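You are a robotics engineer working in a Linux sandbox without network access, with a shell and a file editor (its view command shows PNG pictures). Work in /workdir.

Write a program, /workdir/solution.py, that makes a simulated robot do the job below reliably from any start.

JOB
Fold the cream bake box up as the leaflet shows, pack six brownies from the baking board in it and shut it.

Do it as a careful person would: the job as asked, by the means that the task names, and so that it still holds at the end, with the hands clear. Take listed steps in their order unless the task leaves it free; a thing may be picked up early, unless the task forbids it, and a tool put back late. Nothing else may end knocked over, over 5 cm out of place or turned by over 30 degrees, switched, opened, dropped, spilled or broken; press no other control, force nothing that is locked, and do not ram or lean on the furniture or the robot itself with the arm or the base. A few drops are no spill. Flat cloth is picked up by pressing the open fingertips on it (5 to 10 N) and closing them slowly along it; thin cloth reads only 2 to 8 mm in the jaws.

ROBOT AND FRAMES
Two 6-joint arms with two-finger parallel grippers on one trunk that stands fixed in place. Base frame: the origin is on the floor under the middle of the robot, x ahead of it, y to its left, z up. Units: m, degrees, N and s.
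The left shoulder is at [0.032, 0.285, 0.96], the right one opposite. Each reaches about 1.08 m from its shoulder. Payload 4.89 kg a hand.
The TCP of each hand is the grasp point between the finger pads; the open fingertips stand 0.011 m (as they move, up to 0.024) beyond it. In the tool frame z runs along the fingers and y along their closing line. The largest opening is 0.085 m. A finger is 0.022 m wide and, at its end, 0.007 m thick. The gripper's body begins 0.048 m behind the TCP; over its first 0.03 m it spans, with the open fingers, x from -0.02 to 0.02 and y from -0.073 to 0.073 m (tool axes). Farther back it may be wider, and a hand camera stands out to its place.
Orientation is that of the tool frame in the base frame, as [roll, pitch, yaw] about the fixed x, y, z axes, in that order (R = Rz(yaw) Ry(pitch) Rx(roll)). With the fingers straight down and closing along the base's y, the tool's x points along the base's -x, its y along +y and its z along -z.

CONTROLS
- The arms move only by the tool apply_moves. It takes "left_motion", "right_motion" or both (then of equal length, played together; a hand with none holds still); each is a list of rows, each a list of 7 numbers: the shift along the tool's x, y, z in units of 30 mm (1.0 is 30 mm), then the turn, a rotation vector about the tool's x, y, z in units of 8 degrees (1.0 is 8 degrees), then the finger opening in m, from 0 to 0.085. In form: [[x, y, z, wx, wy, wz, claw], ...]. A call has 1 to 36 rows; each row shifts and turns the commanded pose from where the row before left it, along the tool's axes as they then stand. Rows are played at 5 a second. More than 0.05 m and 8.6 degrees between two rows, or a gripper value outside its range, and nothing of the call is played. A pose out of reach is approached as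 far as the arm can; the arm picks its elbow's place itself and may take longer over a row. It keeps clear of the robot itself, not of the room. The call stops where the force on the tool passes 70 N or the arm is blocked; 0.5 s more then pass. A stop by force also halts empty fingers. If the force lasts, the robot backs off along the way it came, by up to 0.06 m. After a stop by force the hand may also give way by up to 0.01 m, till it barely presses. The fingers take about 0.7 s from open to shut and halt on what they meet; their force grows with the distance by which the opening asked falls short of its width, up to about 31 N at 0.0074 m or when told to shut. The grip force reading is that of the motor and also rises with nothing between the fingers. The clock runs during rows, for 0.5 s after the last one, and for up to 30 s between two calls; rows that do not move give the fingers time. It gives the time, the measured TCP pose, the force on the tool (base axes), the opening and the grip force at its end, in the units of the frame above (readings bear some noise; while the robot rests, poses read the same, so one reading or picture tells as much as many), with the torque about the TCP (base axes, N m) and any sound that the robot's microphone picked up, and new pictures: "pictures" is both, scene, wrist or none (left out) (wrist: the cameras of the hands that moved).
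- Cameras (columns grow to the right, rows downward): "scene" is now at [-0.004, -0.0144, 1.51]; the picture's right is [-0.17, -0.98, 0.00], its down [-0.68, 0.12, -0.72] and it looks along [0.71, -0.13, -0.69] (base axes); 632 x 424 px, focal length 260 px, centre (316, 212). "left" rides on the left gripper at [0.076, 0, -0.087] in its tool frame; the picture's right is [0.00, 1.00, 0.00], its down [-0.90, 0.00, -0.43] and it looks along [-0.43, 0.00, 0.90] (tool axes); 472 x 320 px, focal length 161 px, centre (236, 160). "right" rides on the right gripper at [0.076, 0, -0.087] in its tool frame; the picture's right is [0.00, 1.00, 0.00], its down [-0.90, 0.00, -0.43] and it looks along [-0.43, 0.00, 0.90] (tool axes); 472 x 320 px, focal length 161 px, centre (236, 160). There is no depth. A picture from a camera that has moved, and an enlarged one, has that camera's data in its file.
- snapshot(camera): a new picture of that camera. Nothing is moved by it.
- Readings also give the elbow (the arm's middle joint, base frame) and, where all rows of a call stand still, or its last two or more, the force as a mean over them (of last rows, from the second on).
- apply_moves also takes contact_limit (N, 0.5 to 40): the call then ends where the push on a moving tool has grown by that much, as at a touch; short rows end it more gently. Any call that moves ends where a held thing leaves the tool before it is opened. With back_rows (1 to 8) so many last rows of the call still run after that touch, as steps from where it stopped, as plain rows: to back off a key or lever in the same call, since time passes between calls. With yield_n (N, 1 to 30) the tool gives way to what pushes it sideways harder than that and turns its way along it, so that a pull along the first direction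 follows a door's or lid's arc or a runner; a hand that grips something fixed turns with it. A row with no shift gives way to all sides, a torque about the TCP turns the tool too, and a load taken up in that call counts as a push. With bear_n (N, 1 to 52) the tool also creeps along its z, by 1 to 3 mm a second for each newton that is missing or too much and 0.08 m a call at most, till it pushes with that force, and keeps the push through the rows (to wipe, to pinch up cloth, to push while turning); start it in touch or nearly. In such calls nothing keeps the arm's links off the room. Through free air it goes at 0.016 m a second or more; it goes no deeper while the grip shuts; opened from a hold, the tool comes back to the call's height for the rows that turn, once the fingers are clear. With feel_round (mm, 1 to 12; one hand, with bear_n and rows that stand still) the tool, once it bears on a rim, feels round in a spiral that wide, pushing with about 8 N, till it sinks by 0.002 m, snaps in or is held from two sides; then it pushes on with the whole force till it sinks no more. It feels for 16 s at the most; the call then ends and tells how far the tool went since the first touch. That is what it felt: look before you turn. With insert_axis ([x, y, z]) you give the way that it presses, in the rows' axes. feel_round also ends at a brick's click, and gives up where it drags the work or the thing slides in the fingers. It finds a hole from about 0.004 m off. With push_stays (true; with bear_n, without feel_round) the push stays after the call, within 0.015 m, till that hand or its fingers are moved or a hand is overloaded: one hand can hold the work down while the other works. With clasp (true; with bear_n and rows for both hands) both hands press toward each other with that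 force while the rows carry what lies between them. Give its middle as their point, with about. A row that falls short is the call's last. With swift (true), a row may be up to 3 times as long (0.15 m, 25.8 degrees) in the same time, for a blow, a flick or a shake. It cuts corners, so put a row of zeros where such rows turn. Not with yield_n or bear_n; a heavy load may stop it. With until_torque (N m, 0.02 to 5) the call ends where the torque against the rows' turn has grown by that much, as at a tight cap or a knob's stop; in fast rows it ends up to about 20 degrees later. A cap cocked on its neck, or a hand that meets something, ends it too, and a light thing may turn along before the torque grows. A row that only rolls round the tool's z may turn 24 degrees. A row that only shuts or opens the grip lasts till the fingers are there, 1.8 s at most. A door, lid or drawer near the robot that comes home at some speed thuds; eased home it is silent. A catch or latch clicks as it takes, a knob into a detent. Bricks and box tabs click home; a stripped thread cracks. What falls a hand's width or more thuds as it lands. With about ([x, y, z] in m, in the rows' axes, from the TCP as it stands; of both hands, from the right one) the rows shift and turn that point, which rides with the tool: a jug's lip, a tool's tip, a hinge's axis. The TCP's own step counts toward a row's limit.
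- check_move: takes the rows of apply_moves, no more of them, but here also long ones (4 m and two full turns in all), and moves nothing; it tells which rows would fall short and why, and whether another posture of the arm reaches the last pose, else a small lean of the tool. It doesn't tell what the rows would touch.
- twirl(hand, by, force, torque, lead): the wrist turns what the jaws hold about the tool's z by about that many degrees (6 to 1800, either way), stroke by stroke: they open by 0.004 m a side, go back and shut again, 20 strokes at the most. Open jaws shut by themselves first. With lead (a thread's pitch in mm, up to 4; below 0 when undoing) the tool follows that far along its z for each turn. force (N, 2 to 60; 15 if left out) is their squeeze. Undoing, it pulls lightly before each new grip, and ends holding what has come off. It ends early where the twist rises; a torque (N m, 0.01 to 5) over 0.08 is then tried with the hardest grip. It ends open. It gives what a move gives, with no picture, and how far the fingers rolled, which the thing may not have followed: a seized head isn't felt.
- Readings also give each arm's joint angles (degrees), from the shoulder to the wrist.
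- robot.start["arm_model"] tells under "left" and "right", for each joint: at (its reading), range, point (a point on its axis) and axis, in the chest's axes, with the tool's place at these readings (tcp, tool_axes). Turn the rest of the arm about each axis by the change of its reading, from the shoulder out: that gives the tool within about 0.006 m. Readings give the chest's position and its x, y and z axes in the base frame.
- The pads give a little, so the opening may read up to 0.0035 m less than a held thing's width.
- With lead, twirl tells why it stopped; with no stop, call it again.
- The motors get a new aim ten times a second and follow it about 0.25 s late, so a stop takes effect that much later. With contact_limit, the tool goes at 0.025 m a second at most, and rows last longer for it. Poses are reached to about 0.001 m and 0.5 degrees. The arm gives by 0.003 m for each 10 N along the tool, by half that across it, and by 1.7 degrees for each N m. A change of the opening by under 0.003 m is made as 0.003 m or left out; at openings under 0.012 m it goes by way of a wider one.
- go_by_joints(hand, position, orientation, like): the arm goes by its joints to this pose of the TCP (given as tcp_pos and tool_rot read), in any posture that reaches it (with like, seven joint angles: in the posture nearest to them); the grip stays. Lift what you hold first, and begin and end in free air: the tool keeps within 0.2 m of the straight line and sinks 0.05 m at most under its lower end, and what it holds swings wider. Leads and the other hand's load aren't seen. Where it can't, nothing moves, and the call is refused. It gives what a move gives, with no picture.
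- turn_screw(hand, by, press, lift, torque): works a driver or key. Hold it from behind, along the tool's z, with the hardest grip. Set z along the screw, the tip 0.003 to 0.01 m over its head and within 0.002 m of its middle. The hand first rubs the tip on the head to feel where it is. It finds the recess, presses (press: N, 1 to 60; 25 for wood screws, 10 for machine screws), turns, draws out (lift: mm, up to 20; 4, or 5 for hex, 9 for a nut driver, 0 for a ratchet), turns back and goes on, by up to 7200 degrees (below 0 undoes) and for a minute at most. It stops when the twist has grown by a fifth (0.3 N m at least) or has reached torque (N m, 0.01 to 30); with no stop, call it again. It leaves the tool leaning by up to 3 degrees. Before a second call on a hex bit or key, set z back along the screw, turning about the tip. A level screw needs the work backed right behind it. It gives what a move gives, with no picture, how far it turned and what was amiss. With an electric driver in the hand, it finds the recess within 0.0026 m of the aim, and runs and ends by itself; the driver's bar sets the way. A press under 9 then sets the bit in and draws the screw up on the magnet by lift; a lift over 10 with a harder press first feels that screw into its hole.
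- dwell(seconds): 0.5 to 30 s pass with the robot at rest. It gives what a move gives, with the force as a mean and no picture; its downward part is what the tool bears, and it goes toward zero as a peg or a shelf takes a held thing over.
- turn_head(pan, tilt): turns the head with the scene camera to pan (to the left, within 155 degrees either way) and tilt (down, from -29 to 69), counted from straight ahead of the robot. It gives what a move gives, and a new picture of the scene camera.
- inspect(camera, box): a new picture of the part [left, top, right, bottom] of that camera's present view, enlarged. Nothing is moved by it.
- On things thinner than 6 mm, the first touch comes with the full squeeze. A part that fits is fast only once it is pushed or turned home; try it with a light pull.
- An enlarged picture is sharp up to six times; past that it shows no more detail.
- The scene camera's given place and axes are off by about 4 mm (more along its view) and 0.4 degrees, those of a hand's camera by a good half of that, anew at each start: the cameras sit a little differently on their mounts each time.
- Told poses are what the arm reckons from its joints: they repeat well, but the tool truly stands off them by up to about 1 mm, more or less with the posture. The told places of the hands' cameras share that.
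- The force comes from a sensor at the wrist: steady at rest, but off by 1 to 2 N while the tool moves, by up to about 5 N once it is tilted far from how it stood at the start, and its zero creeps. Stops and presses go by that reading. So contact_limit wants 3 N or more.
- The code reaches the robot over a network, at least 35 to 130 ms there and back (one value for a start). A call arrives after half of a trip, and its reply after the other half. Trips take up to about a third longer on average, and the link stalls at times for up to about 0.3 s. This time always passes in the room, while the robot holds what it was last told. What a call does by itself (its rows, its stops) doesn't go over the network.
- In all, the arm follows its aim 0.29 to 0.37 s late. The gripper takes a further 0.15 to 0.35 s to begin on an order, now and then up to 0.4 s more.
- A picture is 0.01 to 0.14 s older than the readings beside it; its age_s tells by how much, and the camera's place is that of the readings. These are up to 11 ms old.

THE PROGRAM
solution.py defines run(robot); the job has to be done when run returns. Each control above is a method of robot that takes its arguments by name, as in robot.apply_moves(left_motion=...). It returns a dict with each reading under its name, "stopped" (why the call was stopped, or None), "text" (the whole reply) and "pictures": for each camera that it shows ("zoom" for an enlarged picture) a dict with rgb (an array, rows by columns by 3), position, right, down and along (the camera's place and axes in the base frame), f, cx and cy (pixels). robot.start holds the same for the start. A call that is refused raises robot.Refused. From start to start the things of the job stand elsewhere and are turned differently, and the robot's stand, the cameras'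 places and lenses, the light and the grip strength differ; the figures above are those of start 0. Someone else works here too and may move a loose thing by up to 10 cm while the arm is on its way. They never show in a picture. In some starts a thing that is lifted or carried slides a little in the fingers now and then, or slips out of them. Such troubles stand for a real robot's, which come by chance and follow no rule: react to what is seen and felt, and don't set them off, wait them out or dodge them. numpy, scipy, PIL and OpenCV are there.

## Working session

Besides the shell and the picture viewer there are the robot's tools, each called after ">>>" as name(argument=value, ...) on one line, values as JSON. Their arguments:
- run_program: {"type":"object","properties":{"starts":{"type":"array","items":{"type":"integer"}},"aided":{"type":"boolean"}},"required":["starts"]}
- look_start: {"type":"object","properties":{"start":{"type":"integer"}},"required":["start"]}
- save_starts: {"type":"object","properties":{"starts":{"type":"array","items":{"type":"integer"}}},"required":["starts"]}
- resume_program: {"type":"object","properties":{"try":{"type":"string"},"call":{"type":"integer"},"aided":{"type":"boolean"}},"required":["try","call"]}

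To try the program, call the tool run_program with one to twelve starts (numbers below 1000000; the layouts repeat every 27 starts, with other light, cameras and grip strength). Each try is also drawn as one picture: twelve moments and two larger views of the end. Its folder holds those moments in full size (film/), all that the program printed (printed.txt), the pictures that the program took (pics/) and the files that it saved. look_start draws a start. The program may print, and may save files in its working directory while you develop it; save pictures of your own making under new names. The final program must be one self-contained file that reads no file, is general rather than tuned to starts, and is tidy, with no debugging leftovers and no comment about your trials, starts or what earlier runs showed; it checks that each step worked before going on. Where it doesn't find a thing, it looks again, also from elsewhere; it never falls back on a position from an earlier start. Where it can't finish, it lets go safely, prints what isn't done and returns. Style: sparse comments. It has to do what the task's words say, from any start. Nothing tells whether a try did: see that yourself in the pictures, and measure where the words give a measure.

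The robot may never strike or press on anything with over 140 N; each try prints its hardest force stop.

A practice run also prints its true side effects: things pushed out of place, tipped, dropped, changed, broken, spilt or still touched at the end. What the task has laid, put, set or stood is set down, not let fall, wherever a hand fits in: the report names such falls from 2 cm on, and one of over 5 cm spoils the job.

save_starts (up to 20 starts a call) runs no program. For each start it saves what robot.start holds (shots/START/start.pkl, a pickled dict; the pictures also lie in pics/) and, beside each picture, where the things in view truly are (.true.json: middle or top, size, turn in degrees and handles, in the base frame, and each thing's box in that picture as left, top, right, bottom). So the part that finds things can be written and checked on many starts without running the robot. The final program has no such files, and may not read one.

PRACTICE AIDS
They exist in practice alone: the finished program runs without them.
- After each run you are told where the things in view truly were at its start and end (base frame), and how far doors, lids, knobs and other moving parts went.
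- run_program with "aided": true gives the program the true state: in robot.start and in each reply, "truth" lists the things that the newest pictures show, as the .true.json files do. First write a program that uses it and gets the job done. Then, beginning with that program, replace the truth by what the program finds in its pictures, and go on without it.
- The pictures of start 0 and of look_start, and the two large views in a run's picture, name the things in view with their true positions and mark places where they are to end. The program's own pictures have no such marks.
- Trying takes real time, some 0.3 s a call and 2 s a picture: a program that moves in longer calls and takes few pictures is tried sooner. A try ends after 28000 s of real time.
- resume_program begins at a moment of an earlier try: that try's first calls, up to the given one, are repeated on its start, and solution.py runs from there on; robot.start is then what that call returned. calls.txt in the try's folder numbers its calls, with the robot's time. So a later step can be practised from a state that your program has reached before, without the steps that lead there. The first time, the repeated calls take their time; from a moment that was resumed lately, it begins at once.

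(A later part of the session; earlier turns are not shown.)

```bash
cd /workdir; cat src/c_robot.py src/d_strokes.py
```

```text
# ---------------------------------------------------------------- arms and cameras

JOINTS = [0, 1, 3, 4, 5, 6]
ROWS = 36
HAND_CAMERA = vec(76, 0, -87)
REST = {LEFT: Pose((520, 580, 1020), DOWN, 0), RIGHT: Pose((500, -600, 1020), DOWN, 0)}
BALL = unit([(x, y, z) for x in (-1, 0, 1) for y in (-1, 0, 1) for z in (-1, 0, 1) if x or y or z])


class Arm:
    """One arm's kinematics, with a margin at the ends of its joints."""

    def __init__(self, model, chest):
        self.zero = vec(*model['at'])[JOINTS]
        self.limits = np.array(model['range'])[JOINTS] + np.outer([5, 5, 16, 5, 5, 7], [1, -1])
        self.points = (np.array(model['point'])[JOINTS] + chest) * 1000
        self.axes = unit(np.array(model['axis'])[JOINTS])
        self.tcp = (vec(*model['tcp']) + chest) * 1000
        self.tool = Rotation.from_matrix(np.transpose(model['tool_axes'])).as_matrix()

    def forward(self, joints):
        R, shift, points, directions = np.eye(3), np.zeros(3), [], []
        turns = Rotation.from_rotvec(self.axes * (joints - self.zero)[:, None], degrees=True).as_matrix()
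        for point, axis, step in zip(self.points, self.axes, turns):
            points.append(R @ point + shift)
            directions.append(R @ axis)
            R = R @ step
            shift = points[-1] - R @ point
        return R @ self.tcp + shift, R @ self.tool, np.array(points), np.array(directions)

    def follows(self, joints, path, clear):
        """Whether the arm can follow the path, with its wrist joints only in places that are clear."""
        last, wrists = Pose(*self.forward(joints)[:2], 0), []
        for goal in path:
            for pose in between(last, goal, 60, 15):
                for _ in range(12):
                    p, R, points, directions = self.forward(joints)
                    miss = np.r_[(pose.p - p) / 300, Rotation.from_matrix(pose.R @ R.T).as_rotvec()]
                    if np.abs(miss).max() < 3e-3:
                        break
                    slope = np.vstack([np.cross(directions, p - points).T / 300, directions.T])
                    step = slope.T @ np.linalg.solve(slope @ slope.T + 1e-4 * np.eye(6), miss)
                    joints = np.clip(joints + np.degrees(step) * min(1, 0.4 / np.abs(step).max()), *self.limits.T)
                else:
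                    return False
                wrists += list(points[3:5])
            last = goal
        return clear(np.array(wrists))


def finger_solids(pose):
    """Corner points of convex solids that cover a gripper's fingers and their links."""
    half, tip = pose.gap / 2, finger_reach(pose.gap)
    fingers = [(12, half - 1, half + 8, tip + 1), (12, half - 1, half + 15, tip - 38)]
    links = [(20, half - 4, half + 18, tip - 38), (20, 0, half / 2 + 56, -66), (20, 0, 45, -76)]
    return [np.array([(s * x, side * y, z) for x, *ys, z in levels for y in ys for s in (-1, 1)]) @ pose.R.T + pose.p
            for levels in (fingers, links) for side in (-1, 1)]


def hand_gap(pose, points):
    """Roughly how far the points keep from the gripper and its camera."""
    local = (points - pose.p) @ pose.R
    back, levels = finger_reach(pose.gap) - local[:, 2], (0, 37, 38, 51, 87)
    width = np.interp(back, levels, (11, 11, 20, 20, 20))
    thickness = np.interp(back, levels, vec(7, 13, 18, 32, 61) + pose.gap / 2 * vec(1, 1, 1, 0.85, 0.3))
    gripper = np.max([np.abs(local[:, 0]) - width, np.abs(local[:, 1]) - thickness, -back], axis=0)
    return min(gripper.min(), np.linalg.norm(local - HAND_CAMERA, axis=1).min() - 28)


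class Hands:
    def __init__(self, robot, clear):
        self.robot, self.reply, self.clear = robot, robot.start, clear
        self.arms = {hand: Arm(robot.start['arm_model'][hand], robot.start['chest position']) for hand in HANDS}
        self.aim = {hand: self.pose(hand) for hand in HANDS}
        self.rest_joints = {}
        self.pressing = {}
        self.laden = None
        self.clicks = 0

    def pose(self, hand):
        R = Rotation.from_euler('xyz', self.reply[hand + '_tool_rot'], degrees=True).as_matrix()
        return Pose(vec(*self.reply[hand + '_tcp_pos']) * 1000, R, np.clip(self.reply[hand + '_finger_gap'] * 1000, 0, 85))

    def force(self, hand):
        return vec(*self.reply[hand + '_wrist_force'])

    def joints(self, hand):
        return vec(*self.reply[hand + '_joint angles'])[JOINTS]

    def solids(self, hand):
        pose, points = self.pose(hand), self.arms[hand].forward(self.joints(hand))[2]
        palm, stalk, lens = pose.p + np.array([(0, 0, -110), (30, 0, -95), (85, 0, -100)]) @ pose.R.T
        limbs = [(*points[2:4], 55), (*points[3:5], 62), (*points[4:6], 62), (points[5], palm, 48), (stalk, lens, 28)]
        return finger_solids(pose) + [np.vstack([a + BALL * radius, b + BALL * radius]) for a, b, radius in limbs]

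    def rows(self, hand, path):
        rows = []
        for a, b in zip([self.aim[hand], *path], path):
            swing = Rotation.from_matrix(a.R.T @ b.R).as_rotvec(degrees=True)
            rows.append([float(value) for value in (*a.R.T @ (b.p - a.p) / 30, *swing / 8, b.gap / 1000)])
        return rows

    def could(self, hand, path):
        """Whether the arm could follow the path from its rest pose."""
        return self.arms[hand].follows(self.rest_joints[hand], path, self.clear)

    def can(self, hand, path):
        """Whether the arm can follow the path from where it is."""
        if not self.arms[hand].follows(self.joints(hand), path, self.clear):
            return False
        spaced = [path[int(k)] for k in np.linspace(0, len(path) - 1, min(len(path), ROWS))]
        try:
            return 'fall short' not in self.robot.check_move(**{hand + '_motion': self.rows(hand, spaced)})['text']
        except self.robot.Refused:
            return True

    def go(self, paths, guard=None):
        """Play the hands' paths together. A guarded move is slow and takes a touch of `guard` newtons for a mishap."""
        rows = {}
        for hand, path in {**{hand: [pose] for hand, pose in self.pressing.items()}, **paths}.items():
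            rows[hand] = [pose for a, b in zip([self.aim[hand], *path], path)
                          for pose in between(a, b, b.pace, min(8, 0.57 * b.pace))]
        count = max(map(len, rows.values()))
        rows = {hand: path + path[-1:] * (count - len(path)) for hand, path in rows.items()}
        for first in range(0, count, ROWS):
            part = {hand: path[first:first + ROWS] for hand, path in rows.items()}
            self.reply = self.robot.apply_moves(**{hand + '_motion': self.rows(hand, path) for hand, path in part.items()},
                                                **({'contact_limit': guard} if guard else {}))
            self.clicks += sum(line.count('click') for line in re.findall(r'heard:.*', self.reply['text']))
            self.aim.update({hand: path[-1] for hand, path in part.items()})
            why = self.reply['stopped']
            if not why and 'out of reach' not in self.reply['text']:
                continue
            stop = re.search(r'row (\d+)', self.reply['text'])
            row = min(int(stop.group(1)) if stop else 1, len(next(iter(part.values())))) - 1
            for hand, path in part.items():
                if why or hand in paths:
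                    self.aim[hand] = self.pose(hand).opened(path[row].gap)
            if not why or 'left the tool' not in why:
                raise Trouble(why or 'a pose was out of reach')
            if self.laden:
                raise Slipped('a held thing left the fingers')
            return self.go({hand: path[first + row:] for hand, path in rows.items()}, guard)


class Eyes:
    def __init__(self, robot, hands):
        self.robot, self.hands = robot, hands
        self.mounts = {camera: np.zeros(6) for camera in ('scene', *HANDS)}
        self.wide = None

    def picture(self, data, camera):
        return Picture(data, self.mounts[camera], [solid for hand in HANDS for solid in self.hands.solids(hand)])

    def snap(self, camera):
        picture = self.picture(self.robot.snapshot(camera=camera)['pictures'][camera], camera)
        if camera == 'scene':
            self.wide = picture
        return picture

    def zoom(self, points, margin):
        """The scene camera's enlarged view of these points and margin mm around them."""
        pixels = self.wide.project(points[:, None] + BALL * margin).reshape(-1, 2)
        low = np.clip(pixels.min(0), 0, self.wide.size - 20)
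        high = np.clip(pixels.max(0), low + 20, self.wide.size)
        reply = self.robot.inspect(camera='scene', box=[int(value) for value in (*low, *high)])
        return self.picture(reply['pictures']['zoom'], 'scene')


# ---------------------------------------------------------------- strokes
# A stroke is a list of poses for one hand, laid out in the box's frame. Its first pose is in free air.
# Card springs back to about half of its fold, so every crease is bent far past its final angle.

def leaning(toward, tilt):
    return axes(-(toward * sin(tilt) + UP * cos(tilt)), np.cross(UP, toward))


def slanted(out, rise):
    """The tool that points in from the side `out`, `rise` degrees above level, and its upper face's normal."""
    normal = UP * cos(rise) - out * sin(rise)
    return axes(-(out * cos(rise) + UP * sin(rise)), normal), normal


def press_stroke(box, at, toward, tilt, gap, depth):
    """Hover, nearly touch, press down on the card with both fingertips."""
    hover, near, pressed = (box.tool(at + UP * (z + 11 * sin(tilt)), leaning(toward, tilt), gap) for z in (72, 6, -depth))
    return [hover, near, *slow(9, [pressed])]


def crease_stroke(box, hinge, out, length, top, rows, rise=42, start=-10):
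    """Shut fingers slide under an overhanging panel, lift it and bend it over to `top`."""
    R, normal = slanted(out, rise)

    def at(angle, back=0):
        along, under = out * cos(angle) + UP * sin(angle), out * sin(angle) - UP * cos(angle)
        if angle <= rise:
            tip = length * along + 14 * R[:, 2] - 7 * normal
        else:
            tip = (length - 14) * along - 6 * np.clip(3 * cos(angle - rise), -1, 1) * normal
        return box.tool(vec(*hinge, 1.5) + tip + 1.5 * under - back * R[:, 2], R)

    bend = [at(start), *map(at, span(start, top, 9)), *[at(top)] * rows]
    return [at(start, 40), *slow(14, bend), *slow(25, [*map(at, span(top, top / 3, 14)), at(top / 3, 35)])]


def lift_stroke(box, hinge, out, side, rise, edge, radius, top, rows, rest):
    """Shut fingers come from the side under an overhanging panel and swing it up to `top`."""
    R, _ = slanted(side, rise)
    finger = np.array([R @ (x, y * (7 + t / 6), -t) for x in (-11, 11) for y in (-1, 1) for t in range(0, 40, 2)])
    finger = finger[finger @ side <= 16]

    def at(angle):
        along, under = out * cos(angle) + UP * sin(angle), out * sin(angle) - UP * cos(angle)
        return box.tool(vec(*hinge, 1.5) + side * (edge - 16) + along * radius + under * (1.5 - (finger @ under).min()), R)

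    low, step, away = -np.degrees(7 / radius) - 2, min(12, np.degrees(18 / radius)), box.R @ side * 70
    swing = [at(low), *map(at, span(low, top, step)), *[at(top)] * rows, *map(at, span(top, rest - 10, step))]
    return [at(low) + away, *slow(18, swing), at(rest - 10) + away]


def ear_stroke(box, s, t, angle):
    """The open jaws sweep an ear in, then squeeze it against its side wall."""
    up, inward = vec(s * cos(angle), 0, sin(angle)), vec(-s * sin(angle), 0, cos(angle))

    def at(depth, along, height=20, gap=50):
        return box.tool(vec(s * 86.5, t * 88.1, 1.5) + inward * depth + t * Y * along + up * height, axes(-up, inward), gap)

    sweep = [at(33 * sin(a) - 1.5 * cos(a) - 11 * np.clip((100 - a) / 20, 0, 1) - 25, 33 * cos(a) + 1.5 * sin(a) + 11)
             for a in span(-30, 125, 14)]
    return [at(-72, 40, 70), *slow(14, [at(-72, 40), *sweep, at(2, -24), *[at(2, -24, gap=10)] * 5, at(2, -24, 65, 13)])]


def front_line(angle):
    return vec(0, -cos(angle), sin(angle))


def twist_stroke(box, front, lean):
    """Loose jaws over the inner wall twist a crease into the wall's top."""
    def at(wall, angle, gap, beyond):
        tip = vec(0, -91.5, 1.5) + 51 * front_line(wall) + (beyond + 11 * abs(sin(lean))) * front_line(angle)
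        return box.tool(tip, axes(X * sin(lean) - front_line(angle) * cos(lean), -front_line(angle + 90)), gap)

    take = [(front, front, 60, 20), *[(front, front, 8, 20)] * 3, (44, 44, 8, 20), (44, 44, 8, -2)]
    twist = [(42, 60, 8, -2), (39, 75, 8, -1), (36, 90, 8, 1), (32, 105, 8, 3), (29, 120, 8, 3), *[(26, 133, 8, 3)] * 17]
    leave = [(30, 115, 8, 5), (35, 98, 30, 8), (35, 98, 50, 20), (35, 98, 50, 75)]
    return [at(front, front, 60, 72), *(pose for pace, part in ((14, take), (10, twist), (14, leave))
                                        for pose in slow(pace, [at(*values) for values in part]))]


def roll_stroke(box, lean):
    """One finger backs the front wall while the other rolls the inner wall over the ears and down."""
    def at(front, top, inner, rise, radius, gap=None, back=0):
        along, normal, total = vec(0, cos(rise), -sin(rise)), vec(0, sin(rise), cos(rise)), front + top + inner
        touch = (vec(0, -91.5, 1.5) + 51 * front_line(front) + 7 * front_line(front + top) + 1.5 * front_line(total - 90)
                 + radius * front_line(total) - normal * 7 * np.clip((rise + 100 - total) / 20, 0, 1))
        gap = (touch[1] + 93) / sin(rise) if gap is None else gap
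        tip = touch - normal * gap / 2 - along * (back + 11 * abs(sin(lean)))
        return box.tool(tip, axes(along * cos(lean) + X * sin(lean), -normal), gap)

    roll = [(25, 52, 2, 52, 24, 48), (40, 58, 2, 52, 24, 48), (55, 64, 3, 52, 24, 48), (68, 70, 4, 52, 24, 46),
            (80, 76, 5, 54, 24, 44), (90, 84, 8, 56, 26), (90, 90, 15, 62, 28), *[(90, 90, 30, 68, 30)] * 3,
            (90, 90, 45, 78, 36), *[(90, 90, 58, 90, 42)] * 3, *[(90, 88, 68, 98, 45)] * 4, (90, 84, 84, 100, 45),
            *[(90, 80, 95, 100, 45)] * 3, *[(90, 80, 100, 100, 45, 0)] * 7, *[(90, 90, 90, 90, 45, 0)] * 6]
    done = 90, 90, 90, 90, 34, 30
    return [at(*roll[0], 15), *slow(8, [at(*values) for values in roll]), *slow(20, [*[at(*done)] * 3, at(*done, 60)])]


def seat_stroke(box, toward, tilt):
    """Shut fingertips press the rolled wall down till its tabs click into the slots."""
    hover, near, pressed = (box.tool((0, -87.5, z + 11 * sin(tilt)), leaning(toward, tilt)) for z in (85, 64, 38))
    return [hover, near, *slow(4, [pressed] * 5), *slow(12, [hover])]


def wall_grip(box, s, along, angle, lean, gap, height=23):
    up = vec(s * cos(angle), 0, sin(angle))
    R = axes(-up, X) @ turn(Y, lean)
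    return box.tool(vec(s * 86.5, along, 1.5) + up * (height + 11 * abs(sin(lean))), R, gap)


def brownie_grip(spot, lean, gap):
    """The jaws across a brownie that stands at spot, closing along the spot's y."""
    return spot.tool((8 * sin(lean), 0, 9 + 10 * abs(sin(lean))), turn(Y, -lean) @ DOWN, gap)


def lid_point(back, lid, along):
    return vec(0, 91.5 + 51.2 * cos(back) + along * cos(back + lid), 1.5 + 51.2 * sin(back) + along * sin(back + lid))


def wing_stroke(box, s, back, lid, wing):
    """Upright shut fingers push a wing in by its edge, then their tips draw the lid over by it."""
    def at(back, lid, out, depth=29, tilt=25):
        R = axes(-vec(s * sin(tilt), 0, cos(tilt)), -s * Y)
        inside = vec(0, -sin(back + lid), cos(back + lid))
        return box.tool(lid_point(back, lid, 122) + inside * depth + s * X * (83.6 + out) + 11 * R[:, 0], R)

    def edge(angle, away=0):
        return at(back, lid, 42 * cos(angle) + away, 42 * sin(angle) - 13, 25 * np.clip((angle - 70) / 20, 0, 1))

    press = [*map(edge, span(wing - 8, 80, 8)), at(back, lid, -3)]
    swing = [at(angle, lid + (angle - back) / 8, -3) for angle in span(back, 90, 5)]
    swing += [at(90, angle, -3) for angle in span(lid + (90 - back) / 8, 66, 6)]
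    leave = [at(90, 66, away) + away / 2 * UP for away in (3, 6, 12, 40)]
    return [edge(wing, 20), *slow(6, press), *slow(12, swing), *slow(10, leave)]


def poke(box, point, normal, along):
    """Shut fingers that point along `along` and just touch the plane through point."""
    R = axes(along, UP)
    return box.tool(point + normal * (11 * abs(R[:, 0] @ normal) + 7 * abs(R[:, 1] @ normal)), R)


def push_stroke(box, s, lid):
    """Shut fingertips push the lid down from this angle till it is home."""
    def at(angle, away=0):
        outside = vec(0, cos(angle), sin(angle))
        return poke(box, lid_point(90, angle, 135) + outside * (1.5 + away) + s * 15 * X, outside, -vec(s * 0.55, 0.35, 0.75))

    return [at(lid, 30), *slow(8, map(at, (lid - 4, 70, 73, 76, 79, 83, 87, 91, 94)))]


def steer_stroke(box, s, lean, flap):
    """Shut fingertips bend the lid's flap inward and follow it down to the front wall."""
    def at(lid, angle, away=0):
        outside, along = vec(0, cos(lid + angle), sin(lid + angle)), vec(0, -sin(lid + angle), cos(lid + angle))
        point = lid_point(90, lid, 172.8) + 17 * along + outside * (1.5 + away) + s * 40 * X
        return poke(box, point, outside, -vec(s * 0.67, -lean, 0.67))

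    aside = box.R @ vec(s * 80, 0, 25)
    return [at(70, flap, 15) + aside, at(70, flap, 15), *slow(8, [at(70, flap, 3), *(at(lid, 106) for lid in (70, 73, 76, 79))]),
            *slow(12, [at(79, 106, 15), at(79, 106, 15) + aside])]
```

```bash
cd /workdir; cat src/e_job.py
```

```text
# ---------------------------------------------------------------- ways to make each fold
# Each gives (hand, stroke) pairs, the best first. A hand works on its own side of the box.

def either_way(stroke, toward):
    """The stroke with the hand camera on one side and on the other, the one facing `toward` first."""
    return sorted((stroke, [pose.rolled() for pose in stroke]), key=lambda way: -way[0].R[:, 0] @ toward)


def side_of(box, table, hand):
    """The sign of the box's x on this hand's side."""
    return 1 if SIDE[hand] * box.R[:, 0] @ table.R[:, 1] > 0 else -1


def pin_ways(box, table, hand, at):
    return [(hand, either_way(press_stroke(box, at, (table.R @ turn(UP, swing) @ Y * SIDE[hand]) @ box.R, tilt, 44, 16), UP)[0])
            for tilt, swing in ((25, 0), (35, 0), (35, 25 * SIDE[hand]), (35, -25 * SIDE[hand]))]


def first_side_ways(box, table, along, top):
    stroke = crease_stroke(box, (-86.5, along), -X, 51.5, top, 25)
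    return [(hand, way) for hand in HANDS for way in either_way(stroke, -SIDE[hand] * table.R[:, 1])]


def crease_ways(box, table, s, *crease):
    hand = max(HANDS, key=lambda hand: s * side_of(box, table, hand))
    return [(hand, way) for way in either_way(crease_stroke(box, *crease), -table.R[:, 0])]


def ear_ways(box, table, s, t, angle):
    hand = max(HANDS, key=lambda hand: s * side_of(box, table, hand))
    return [(hand, way) for way in either_way(ear_stroke(box, s, t, angle), -table.R[:, 0])]


def lift_ways(box, table, hinge, out, *lift):
    return [(hand, way) for rise in (42, 54) for hand in (RIGHT, LEFT)
            for way in either_way(lift_stroke(box, hinge, out, side_of(box, table, hand) * X, rise, *lift), -table.R[:, 0])]


def twist_ways(box, table, front):
    return [(hand, way) for hand in (RIGHT, LEFT) for lean in (20, 0)
            for way in either_way(twist_stroke(box, front, -lean * side_of(box, table, hand)), -box.R[:, 0])]


def roll_ways(box, table):
    return [(hand, way) for hand in (RIGHT, LEFT) for lean in (15, 0)
            for way in either_way(roll_stroke(box, -lean * side_of(box, table, hand)), -box.R[:, 0])]


# ---------------------------------------------------------------- the job

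DEPTH = 378
SQUEEZE = 4.5
PACKED = {'z': TABLE + 3}
LOW, HIGH = TABLE + 42, TABLE + 67
TRAY_PIN, LID_PIN, LIFT_PIN = (0, 27, 3), (0, 208, 3), (0, -5, 3)
SIDES = [('side', s) for s in (-1, 1)]
WINGS = [('wing', s) for s in (-1, 1)]
EARS = [('ear', s, t) for s in (-1, 1) for t in (1, -1)]


def gap_to(points, state, size):
    return np.linalg.norm(np.maximum(np.abs(frame_of(state).local(points)[..., :2]) - vec(*size) / 2, 0), axis=-1).min()


def apart(a, b):
    """How far the box's far corners lie apart in two states."""
    return np.hypot(a['x'] - b['x'], a['y'] - b['y']) + 2.5 * abs(wrap(a['yaw'] - b['yaw']))


class Job:
    def __init__(self, robot):
        self.robot = robot
        self.hands = Hands(robot, self.clears)
        self.eyes = Eyes(robot, self.hands)
        self.box = {'x': 820.0, 'y': 120.0, 'z': TABLE, 'yaw': 0.0, **{hinge: 0.0 for hinge in CARD.hinges}}
        self.loose, self.former = set(), {}
        self.table = self.board = None
        self.brownies, self.packed = [], []

    @property
    def frame(self):
        return frame_of(self.box)

    # ---- moving

    def clears(self, wrists):
        """Whether an arm's wrist joints keep clear of the table and of what lies on it."""
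        if not self.board:
            return wrists[:, 2].min() > TABLE + 120
        depth, _, height = self.table.local(wrists).T
        low = wrists[height < 115]
        return np.hypot(np.minimum(depth, 0), height).min() > 79 and (not len(low) or self.clearance(low) > 70)

    def raised(self, pose):
        return Pose(pose.p + UP * max(0, max(CARD.points(self.box)[:, 2].max() + 55, TABLE + 110) - pose.p[2]), pose.R, pose.gap)

    def park(self, *hands):
        hands = hands or [hand for hand in HANDS if hand not in self.hands.pressing]
        aim = self.hands.aim
        self.hands.go({hand: [self.raised(aim[hand]), REST[hand].opened(aim[hand].gap)] for hand in hands})

    def could(self, hand, stroke):
        return self.hands.could(hand, [self.raised(stroke[0]), *stroke])

    def route(self, hand, stroke):
        """A way through free air to the start of a stroke that the arm can then follow, or None."""
        aim, entry = self.hands.aim[hand], stroke[0]
        for detour in ([], [REST[hand].opened(entry.gap)]):
            route = [self.raised(aim), self.raised(aim).opened(entry.gap), *detour, self.raised(entry), entry]
            if self.hands.can(hand, route + stroke[1:]):
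                return route

    def reach(self, ways):
        """Go to the start of the first way that can be followed; returns its hand and the rest of its stroke."""
        for hand, stroke in ways:
            route = self.route(hand, stroke)
            if route:
                self.hands.go({hand: route})
                return hand, stroke[1:]
        raise Trouble('the place is out of reach')

    def approach(self, ways):
        """Like reach, and anew if the box has been moved meanwhile."""
        for _ in range(4):
            hand, stroke = self.reach(ways())
            if self.box_in_place():
                return hand, stroke
            self.park()
            self.look()
        raise Trouble('the box does not stay in place')

    def let_go(self):
        hands = self.hands
        hands.pressing, hands.laden = {}, None
        for hand in HANDS:
            aim = hands.aim[hand]
            if aim.p[2] < self.raised(aim).p[2]:
                loosened = aim.opened(max(aim.gap, 20) if hands.pose(hand).gap > aim.gap + 1.5 else aim.gap)
                hands.go({hand: slow(12, [loosened, loosened + aim.R[:, 2] * -45])})
        self.park()

    def unpin(self):
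        hands, self.hands.pressing = list(self.hands.pressing), {}
        for hand in hands:
            self.hands.go({hand: slow(15, [self.hands.aim[hand] + 30 * UP])})
        self.park()

    def pin(self, hand, at):
        """Hold the card down with one hand."""
        if hand in self.hands.pressing and np.linalg.norm(self.frame.local(self.pinned_at) - at) < 8:
            return
        self.unpin()
        _, (near, pressed) = self.approach(lambda: pin_ways(self.frame, self.table, hand, at))
        self.hands.go({hand: [near]}, guard=7)
        free = self.hands.force(hand)[2]
        self.hands.go({hand: [pressed]})
        self.hands.pressing, self.pinned_at = {hand: pressed}, self.frame.world(at)
        if self.hands.force(hand)[2] - free < 12 or not self.box_in_place():
            raise Trouble('the card is not held down')

    def workable(self, box, ways, at):
        """The first hand that can make one of these strokes while the other holds the card down."""
        return next((hand for hand, stroke in ways if self.could(hand, stroke)
                     and any(self.could(*way) for way in pin_ways(box, self.table, OTHER[hand], at))), None)

    def fold(self, ways, at, expected, unknown):
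        """Make one stroke on the pinned card, then measure the hinges that it has moved."""
        worker = self.workable(self.frame, ways(self.frame), at)
        if not worker:
            raise Trouble('the fold is out of reach')
        self.pin(OTHER[worker], at)
        _, stroke = self.reach([way for way in ways(self.frame) if way[0] == worker])
        self.expect(expected)
        self.hands.go({worker: stroke})
        self.park()
        self.look(unknown)

    def repeat(self, what, done, step, unknown=None, tries=4):
        """Do a step till it has worked."""
        for attempt in range(tries):
            if done():
                return
            try:
                step(attempt)
            except Trouble as trouble:
                print(f'{what}: {trouble}; trying again')
                self.let_go()
                self.look(unknown)
        if not done():
            raise Trouble(f'{what} did not work')

    # ---- looking

    def view(self, hand, point, roll, distance):
        """A picture from the hand's camera over a point, or None if it cannot get there."""
        toward = unit((self.hands.arms[hand].points[0] - point) * (1, 1, 0))
        turns = [turn(np.cross(UP, toward), lean) @ turn(UP, roll) @ DOWN for lean in (0, 12, 24, 36)]
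        sight = HAND_CAMERA + vec(-0.1, 0, 1) * distance
        try:
            self.reach([(hand, [Pose(point - R @ sight, R, 0)]) for R in turns])
        except Trouble:
            return None
        return self.eyes.snap(hand)

    def box_pictures(self):
        """Ever wider and other views of the box, each with the distance within which to search it."""
        corners = np.vstack(CARD.polygons(self.box))
        yield [self.eyes.zoom(corners, 30)], 0
        self.park()
        yield [self.eyes.zoom(corners, 140)], 130
        wide = self.eyes.snap('scene')
        yield [wide], 320
        for hand in HANDS:
            picture = hand not in self.hands.pressing and self.view(hand, self.frame.origin, 0, 340)
            if picture:
                self.park()
                yield [picture, wide], 150

    def expect(self, angles):
        """Note where a stroke is to leave these hinges. The next look also allows for its having failed."""
        self.former = {hinge: self.box[hinge] for hinge in angles}
        self.box.update(angles)
        self.loose.update(angles)

    def find_box(self, guess, pictures, reach, unknown):
        if reach:
            guess = search(CARD, guess, pictures[0], pictures[0].cream, reach, 180 if reach > 200 else 40, max(10, reach / 15))
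            guess, _ = fit(CARD, card_look, guess, pictures, {'x': 30, 'y': 30, 'yaw': 10}, (20, 12, 6))
            pictures = [self.eyes.zoom(np.vstack(CARD.polygons(guess)), 30), *pictures[:-1]]
        return locate_card(guess, pictures, self.loose, unknown)

    def look(self, unknown=None):
        """Find the box, and the angles of the hinges in unknown."""
        guesses = [self.box, {**self.box, **self.former}] if self.former else [self.box]
        for pictures, reach in self.box_pictures():
            state, support = max((self.find_box(guess, pictures, reach, unknown or {}) for guess in guesses),
                                 key=lambda result: sum(result[1].values()) @ (-0.4, 1))
            if support > 0.52:
                self.box, self.former = state, {}
                return
        raise Trouble('the box is not to be seen')

    def box_in_place(self):
        picture = self.eyes.zoom(np.vstack(CARD.polygons(self.box)), 30)
        state, support = locate_card(self.box, [picture], self.loose, {})
        return support > 0.45 and apart(state, self.box) < 5

    def calibrate(self):
        """Correct all three cameras together on the flat blank."""
        mounts = [(self.eyes.mounts['scene'], vec(4, 4, 8, 0.4, 0.4, 0.4))]
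        mounts += [(self.eyes.mounts[hand], vec(2.3, 2.3, 5, 0.25, 0.25, 0.25)) for hand in HANDS]
        for _ in range(3):
            before, pictures = self.box, []
            for hand, along in ((LEFT, 250), (RIGHT, -130)):
                pictures += [self.view(hand, self.frame.world((0, along, 0)), *view) for view in ((-65, 300), (0, 170), (65, 300))]
                self.park()
            self.look()
            if apart(before, self.box) < 3:
                pictures = [self.eyes.zoom(np.vstack(CARD.polygons(self.box)), 30), *filter(None, pictures)]
                state, support = fit(CARD, card_look, self.box, pictures, {'x': 30, 'y': 30, 'yaw': 10},
                                     (20, 14, 10, 6, 4, 2.5, 2.5), mounts)
                if support > 0.7:
                    self.box = state
                    return
                for mount, _ in mounts:
                    mount[:] = 0
        raise Trouble('the cameras do not agree about the blank')

    def floor_at(self, point):
        if np.abs(self.frame.local(point)[:2]).max() < 86:
            return TABLE + 3
        return TABLE + 10 * (gap_to(point, self.board, (150, 250)) == 0)

    def find_goods(self):
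        """Find the board and the brownies on it and around it."""
        self.park()
        wide = self.eyes.snap('scene')
        guesses = [self.board] if self.board else []
        guesses += [at_frame(self.box, self.table.child(200, along, 0)) for along in (-300, 300)]
        for guess in guesses:
            board, share = find_board(wide, guess, 260)
            if share > 0.45:
                picture = self.eyes.zoom(np.vstack(BOARD.polygons(board)), 110)
                self.board, share = find_board(picture, board, 24)
                self.brownies = [state for state in find_brownies(picture, self.table, self.floor_at) if state['z'] != TABLE + 3]
                if share > 0.35:
                    return
        raise Trouble('the baking board is not to be seen')

    def survey(self):
        self.hands.go({hand: [REST[hand]] for hand in HANDS})
        self.hands.rest_joints = {hand: self.hands.joints(hand) for hand in HANDS}
        pan, tilt = self.robot.start['head pan, tilt']
        for extra in (30, -30, None):
            wide = self.eyes.snap('scene')
            self.box = search(CARD, self.box, wide, wide.cream, 320, 180, 20)
            self.box, _ = fit(CARD, card_look, self.box, [wide], {'x': 30, 'y': 30, 'yaw': 10}, (20, 12, 6))
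            try:
                self.look()
                break
            except Trouble:
                if extra is None:
                    raise
                self.robot.turn_head(pan=pan + extra, tilt=tilt)
        self.calibrate()
        rough, _ = find_table_edge(self.eyes.snap('scene'), Frame(self.box['x'] - 130, self.box['y'], TABLE, 0), 190, 60, 5)
        edge, clear = find_table_edge(self.eyes.zoom(rough.world([(0, -300, 0), (0, 300, 0)]), 40), rough, 10, 2, 1)
        if clear < 0.04:
            raise Trouble("the table's edge is not to be seen")
        self.table = edge.child(0, edge.local((600, 40, TABLE))[1], 0)
        self.find_goods()

    # ---- moving the box

    def clearance(self, points):
        return min([gap_to(points, self.board, (150, 250))] + [gap_to(points, state, (43, 52)) for state in self.brownies])

    def station(self, depth, yaw, folds=()):
        """A place along the table's edge that leaves room for the hands and lets them make these folds."""
        outline = self.frame.local(CARD.points(self.box))
        ears = vec(*[(x, y, 0) for x in (-225, -180, 180, 225) for y in range(70, 190, 10)])
        places = [place for place in (self.table.child(depth, along, yaw) for along in range(-100, 500, 20))
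                  if self.clearance(place.world(outline)) > 25
                  and (yaw > -45 or all(gap_to(place.world(ears), state, (43, 52)) > 0 for state in self.brownies))
                  and self.table.local(place.origin)[1] > self.table.local(frame_of(self.board).origin)[1]]
        best = -1, None
        for place in sorted(places, key=lambda place: abs(self.table.local(place.origin)[1]))[:16]:
            count = sum(bool(fold(place)) for fold in folds)
            if count > best[0]:
                best = count, place
            if count == len(folds):
                break
        if not best[1]:
            raise Trouble('there is no room for the box')
        return best[1]

    def way_to(self, goal):
        """The frames through which the box slides to goal, clear of the things on the table."""
        start, table = self.frame, self.table
        outline = start.local(CARD.points(self.box))[::3]
        a, b, swing = table.local(start.origin), table.local(goal.origin), wrap(goal.yaw - start.yaw)
        deepest = max(DEPTH, table.local(start.world(outline))[:, 0].max())
        room = min(12, self.clearance(start.world(outline)))
        frames = []
        for t in span(0, 1, 1 / max(abs(swing) / 6, np.linalg.norm(b - a) / 20, 1)):
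            (depth, along, _), yaw = a + (b - a) * t, start.yaw + swing * t - table.yaw
            depth -= max(0, table.local(table.child(depth, along, yaw).world(outline))[:, 0].max() - deepest)
            places = [table.child(depth, along + extra, yaw) for extra in range(0, 200, 4)]
            frames.append(next((place for place in places if self.clearance(place.world(outline)) >= room), places[0]))
        return frames

    def drag(self, goal):
        """Slide the flat blank under two fingertips."""
        def ways():
            frames = self.way_to(Frame(*goal.origin, self.box['yaw']))
            for tilt in (0, 15, 30):
                for hand in HANDS:
                    hover, near, pressed = press_stroke(self.frame, (10, 30, 3), -self.table.R[:, 0] @ self.frame.R, tilt, 70, 5)
                    slide = slow(12, [pressed + 1.05 * (frame.origin - self.frame.origin) for frame in frames])
                    yield from ((hand, way) for way in either_way([hover, near, pressed, *slide], -X))

        hand, (near, *slide) = self.approach(ways)
        self.hands.go({hand: [near]}, guard=7)
        self.hands.go({hand: slide})
        self.box = at_frame(self.box, Frame(*goal.origin, self.box['yaw']))
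        self.park()
        self.look()

    def carry(self, goal):
        """Pinch a side wall and slide the box to goal."""
        def ways():
            frames = [self.frame, *self.way_to(goal)]
            for lean in (0, 20, -20):
                for hand in HANDS:
                    for s in (s for s in (-1, 1) if self.box['side', s] > 60):
                        def grip(frame, gap, height=23):
                            return wall_grip(frame, s, 15, self.box['side', s], lean, gap, height)
                        stroke = [grip(frames[0], 36, 85), grip(frames[0], 36), *slow(25, [grip(frame, 0) for frame in frames]),
                                  grip(goal, 0), grip(goal, 30), grip(goal, 30, 85)]
                        yield from ((hand, way) for way in either_way(stroke, -X))

        hand, (down, pinch, *slide, release, up) = self.approach(ways)
        self.hands.go({hand: [down]}, guard=7)
        self.hands.go({hand: [pinch] * 2})
        if not 1 < self.hands.pose(hand).gap < 6:
            raise Trouble('the wall is not between the fingers')
        self.hands.laden = hand
        self.hands.go({hand: slide})
        self.hands.laden = None
        self.box = at_frame(self.box, goal)
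        self.hands.go({hand: [release, release, up]})
        self.park()
        self.look()

    def move_box(self, depth, yaw, folds=()):
        self.unpin()
        self.find_goods()
        goal = self.station(depth, yaw, folds)
        self.repeat('moving the box', lambda: apart(self.box, at_frame(self.box, goal)) < 12, lambda _: self.carry(goal))

    # ---- folding

    def can_fold(self, ways, at):
        return lambda box: self.workable(box, ways(box), at)

    def fold_side(self, s, ways, at):
        side, ears = ('side', s), [ear for ear in EARS if ear[1] == s]
        unknown = {side: (0, 120), **{ear: (-60, 10) for ear in ears}}
        self.repeat('folding a side', lambda: self.box[side] > 76,
                    lambda attempt: self.fold(ways(168 + 5 * attempt), at, {side: 85, **dict.fromkeys(ears, -28)}, unknown), unknown)

    def fold_first_side(self):
        def goal():
            along = 1.3 * wrap(self.box['yaw'] - self.table.yaw)
            depth, now, _ = self.table.local(self.frame.origin)
            depth -= self.table.local(self.frame.world((-120, along, 0)))[0] + 34
            outline = self.frame.local(CARD.points(self.box))
            places = [self.table.child(depth, now + extra, self.box['yaw'] - self.table.yaw) for extra in sorted(range(-200, 201, 20), key=abs)]
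            return along, next((place for place in places if self.clearance(place.world(outline)) > 12
                                and self.workable(place, first_side_ways(place, self.table, along, 168), (30, along / 2, 3))), self.frame)

        def overhangs():
            shift = self.table.local(self.frame.origin) - self.table.local(goal()[1].origin)
            return -14 < shift[0] < 10 and abs(shift[1]) < 10

        self.repeat('pulling the blank to the edge', overhangs, lambda _: self.drag(goal()[1]))
        along = goal()[0]
        self.fold_side(-1, lambda top: lambda box: first_side_ways(box, self.table, along, top), (30, along / 2, 3))

    def second_side_ways(self, top):
        return lambda box: crease_ways(box, self.table, 1, (86.5, -50), X, 51.5, top, 25)

    def ear_ways(self, ear):
        return lambda box: ear_ways(box, self.table, *ear[1:], self.box['side', ear[1]] or 88)

    def front_ways(self, box):
        return lift_ways(box, self.table, (0, -91.5), -Y, 86.5, 30, 88, 0, 40)

    def fold_sides(self):
        self.fold_first_side()
        folds = [self.second_side_ways(168), *map(self.ear_ways, EARS), self.front_ways,
                 lambda box: twist_ways(box, self.table, 44), lambda box: roll_ways(box, self.table)]
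        self.move_box(15, -90, [self.can_fold(ways, TRAY_PIN) for ways in folds])
        self.fold_side(1, self.second_side_ways, TRAY_PIN)

    def fold_ears(self):
        for ear in EARS:
            unknown = {ear: (-50, 130)}
            self.repeat('folding an ear', lambda: self.box[ear] > 78,
                        lambda _: self.fold(self.ear_ways(ear), TRAY_PIN, {ear: 92}, unknown), unknown)

    def fold_front(self):
        box, unknown = lambda hinge: self.box[hinge], {'front': (0, 100), 'top': (0, 110), 'inner': (0, 110)}

        def step(_):
            if box('front') < 25:
                self.fold(self.front_ways, TRAY_PIN, {'front': 42}, {'front': (0, 80)})
            if box('top') + box('inner') < 35:
                self.fold(lambda frame: twist_ways(frame, self.table, box('front')), TRAY_PIN, {'front': 38, 'top': 49},
                          {'front': (10, 70), 'top': (0, 90)})
            rolled = {'front': 90, 'top': 80, 'inner': 100, **dict.fromkeys(SIDES + EARS, 90)}
            self.fold(lambda frame: roll_ways(frame, self.table), TRAY_PIN, rolled, unknown)

        self.repeat('rolling the front wall', lambda: box('front') > 80 and box('top') + box('inner') > 150, step, unknown)

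    def seat_front(self):
        def ways():
            return [(hand, way) for tilt in (0, 15) for hand in (RIGHT, LEFT) for way in
                    either_way(seat_stroke(self.frame, -X, tilt), -self.table.R[:, 1])]

        def step(_):
            hand, (near, *press) = self.approach(ways)
            self.hands.go({hand: [near]}, guard=7)
            self.hands.go({hand: press})
            self.box.update(front=90, top=90, inner=90)
            self.loose -= {'front', 'top', 'inner'}
            self.park()
            self.look()

        self.move_box(150, 0)
        self.repeat('locking the front wall', lambda: self.hands.clicks >= 2 and self.box['top'] == 90, step)

    def fold_lid_flaps(self):
        def flap_ways(top):
            return lambda box: lift_ways(box, self.table, (0, 315.3), Y, 70, 27, top, 15, 70)

        def wing_ways(s, top):
            return lambda box: crease_ways(box, self.table, s, (s * 82.1, 277), s * X, 42.4, top, 1)

        folds = [self.can_fold(ways, LID_PIN) for ways in (flap_ways(165), wing_ways(-1, 95), wing_ways(1, 95))]
        self.move_box(245, 90, [*folds, self.can_fold(self.lid_ways, LIFT_PIN)])
        unknown = {'flap': (0, 120)}
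        self.repeat("folding the lid's flap", lambda: self.box['flap'] > 84,
                    lambda attempt: self.fold(flap_ways(165 + 6 * attempt), LID_PIN, {'flap': 92}, unknown), unknown)
        # The wings keep most of their spring: it is their rub on the side walls that holds the lid shut.
        for wing in WINGS:
            unknown = {wing: (0, 90)}
            self.repeat('folding a wing', lambda: self.box[wing] > 33,
                        lambda _: self.fold(wing_ways(wing[1], 95), LID_PIN, {wing: 46}, unknown), unknown)

    def lid_ways(self, box, hands=(RIGHT, LEFT), top=66, rises=(42, 55), start=-5):
        return [(hand, way) for rise in rises for hand in hands for way in either_way(
            crease_stroke(box, (25 * side_of(box, self.table, hand), 91.5), Y, 223, top, 25, rise, start),
            SIDE[hand] * self.table.R[:, 1])]

    def raise_lid(self):
        unknown = {'back': (0, 60), 'lid': (-10, 20)}
        self.repeat('raising the lid', lambda: self.box['back'] + self.box['lid'] > 12,
                    lambda _: self.fold(self.lid_ways, LIFT_PIN, {'back': 22, 'lid': 0}, unknown), unknown)
```

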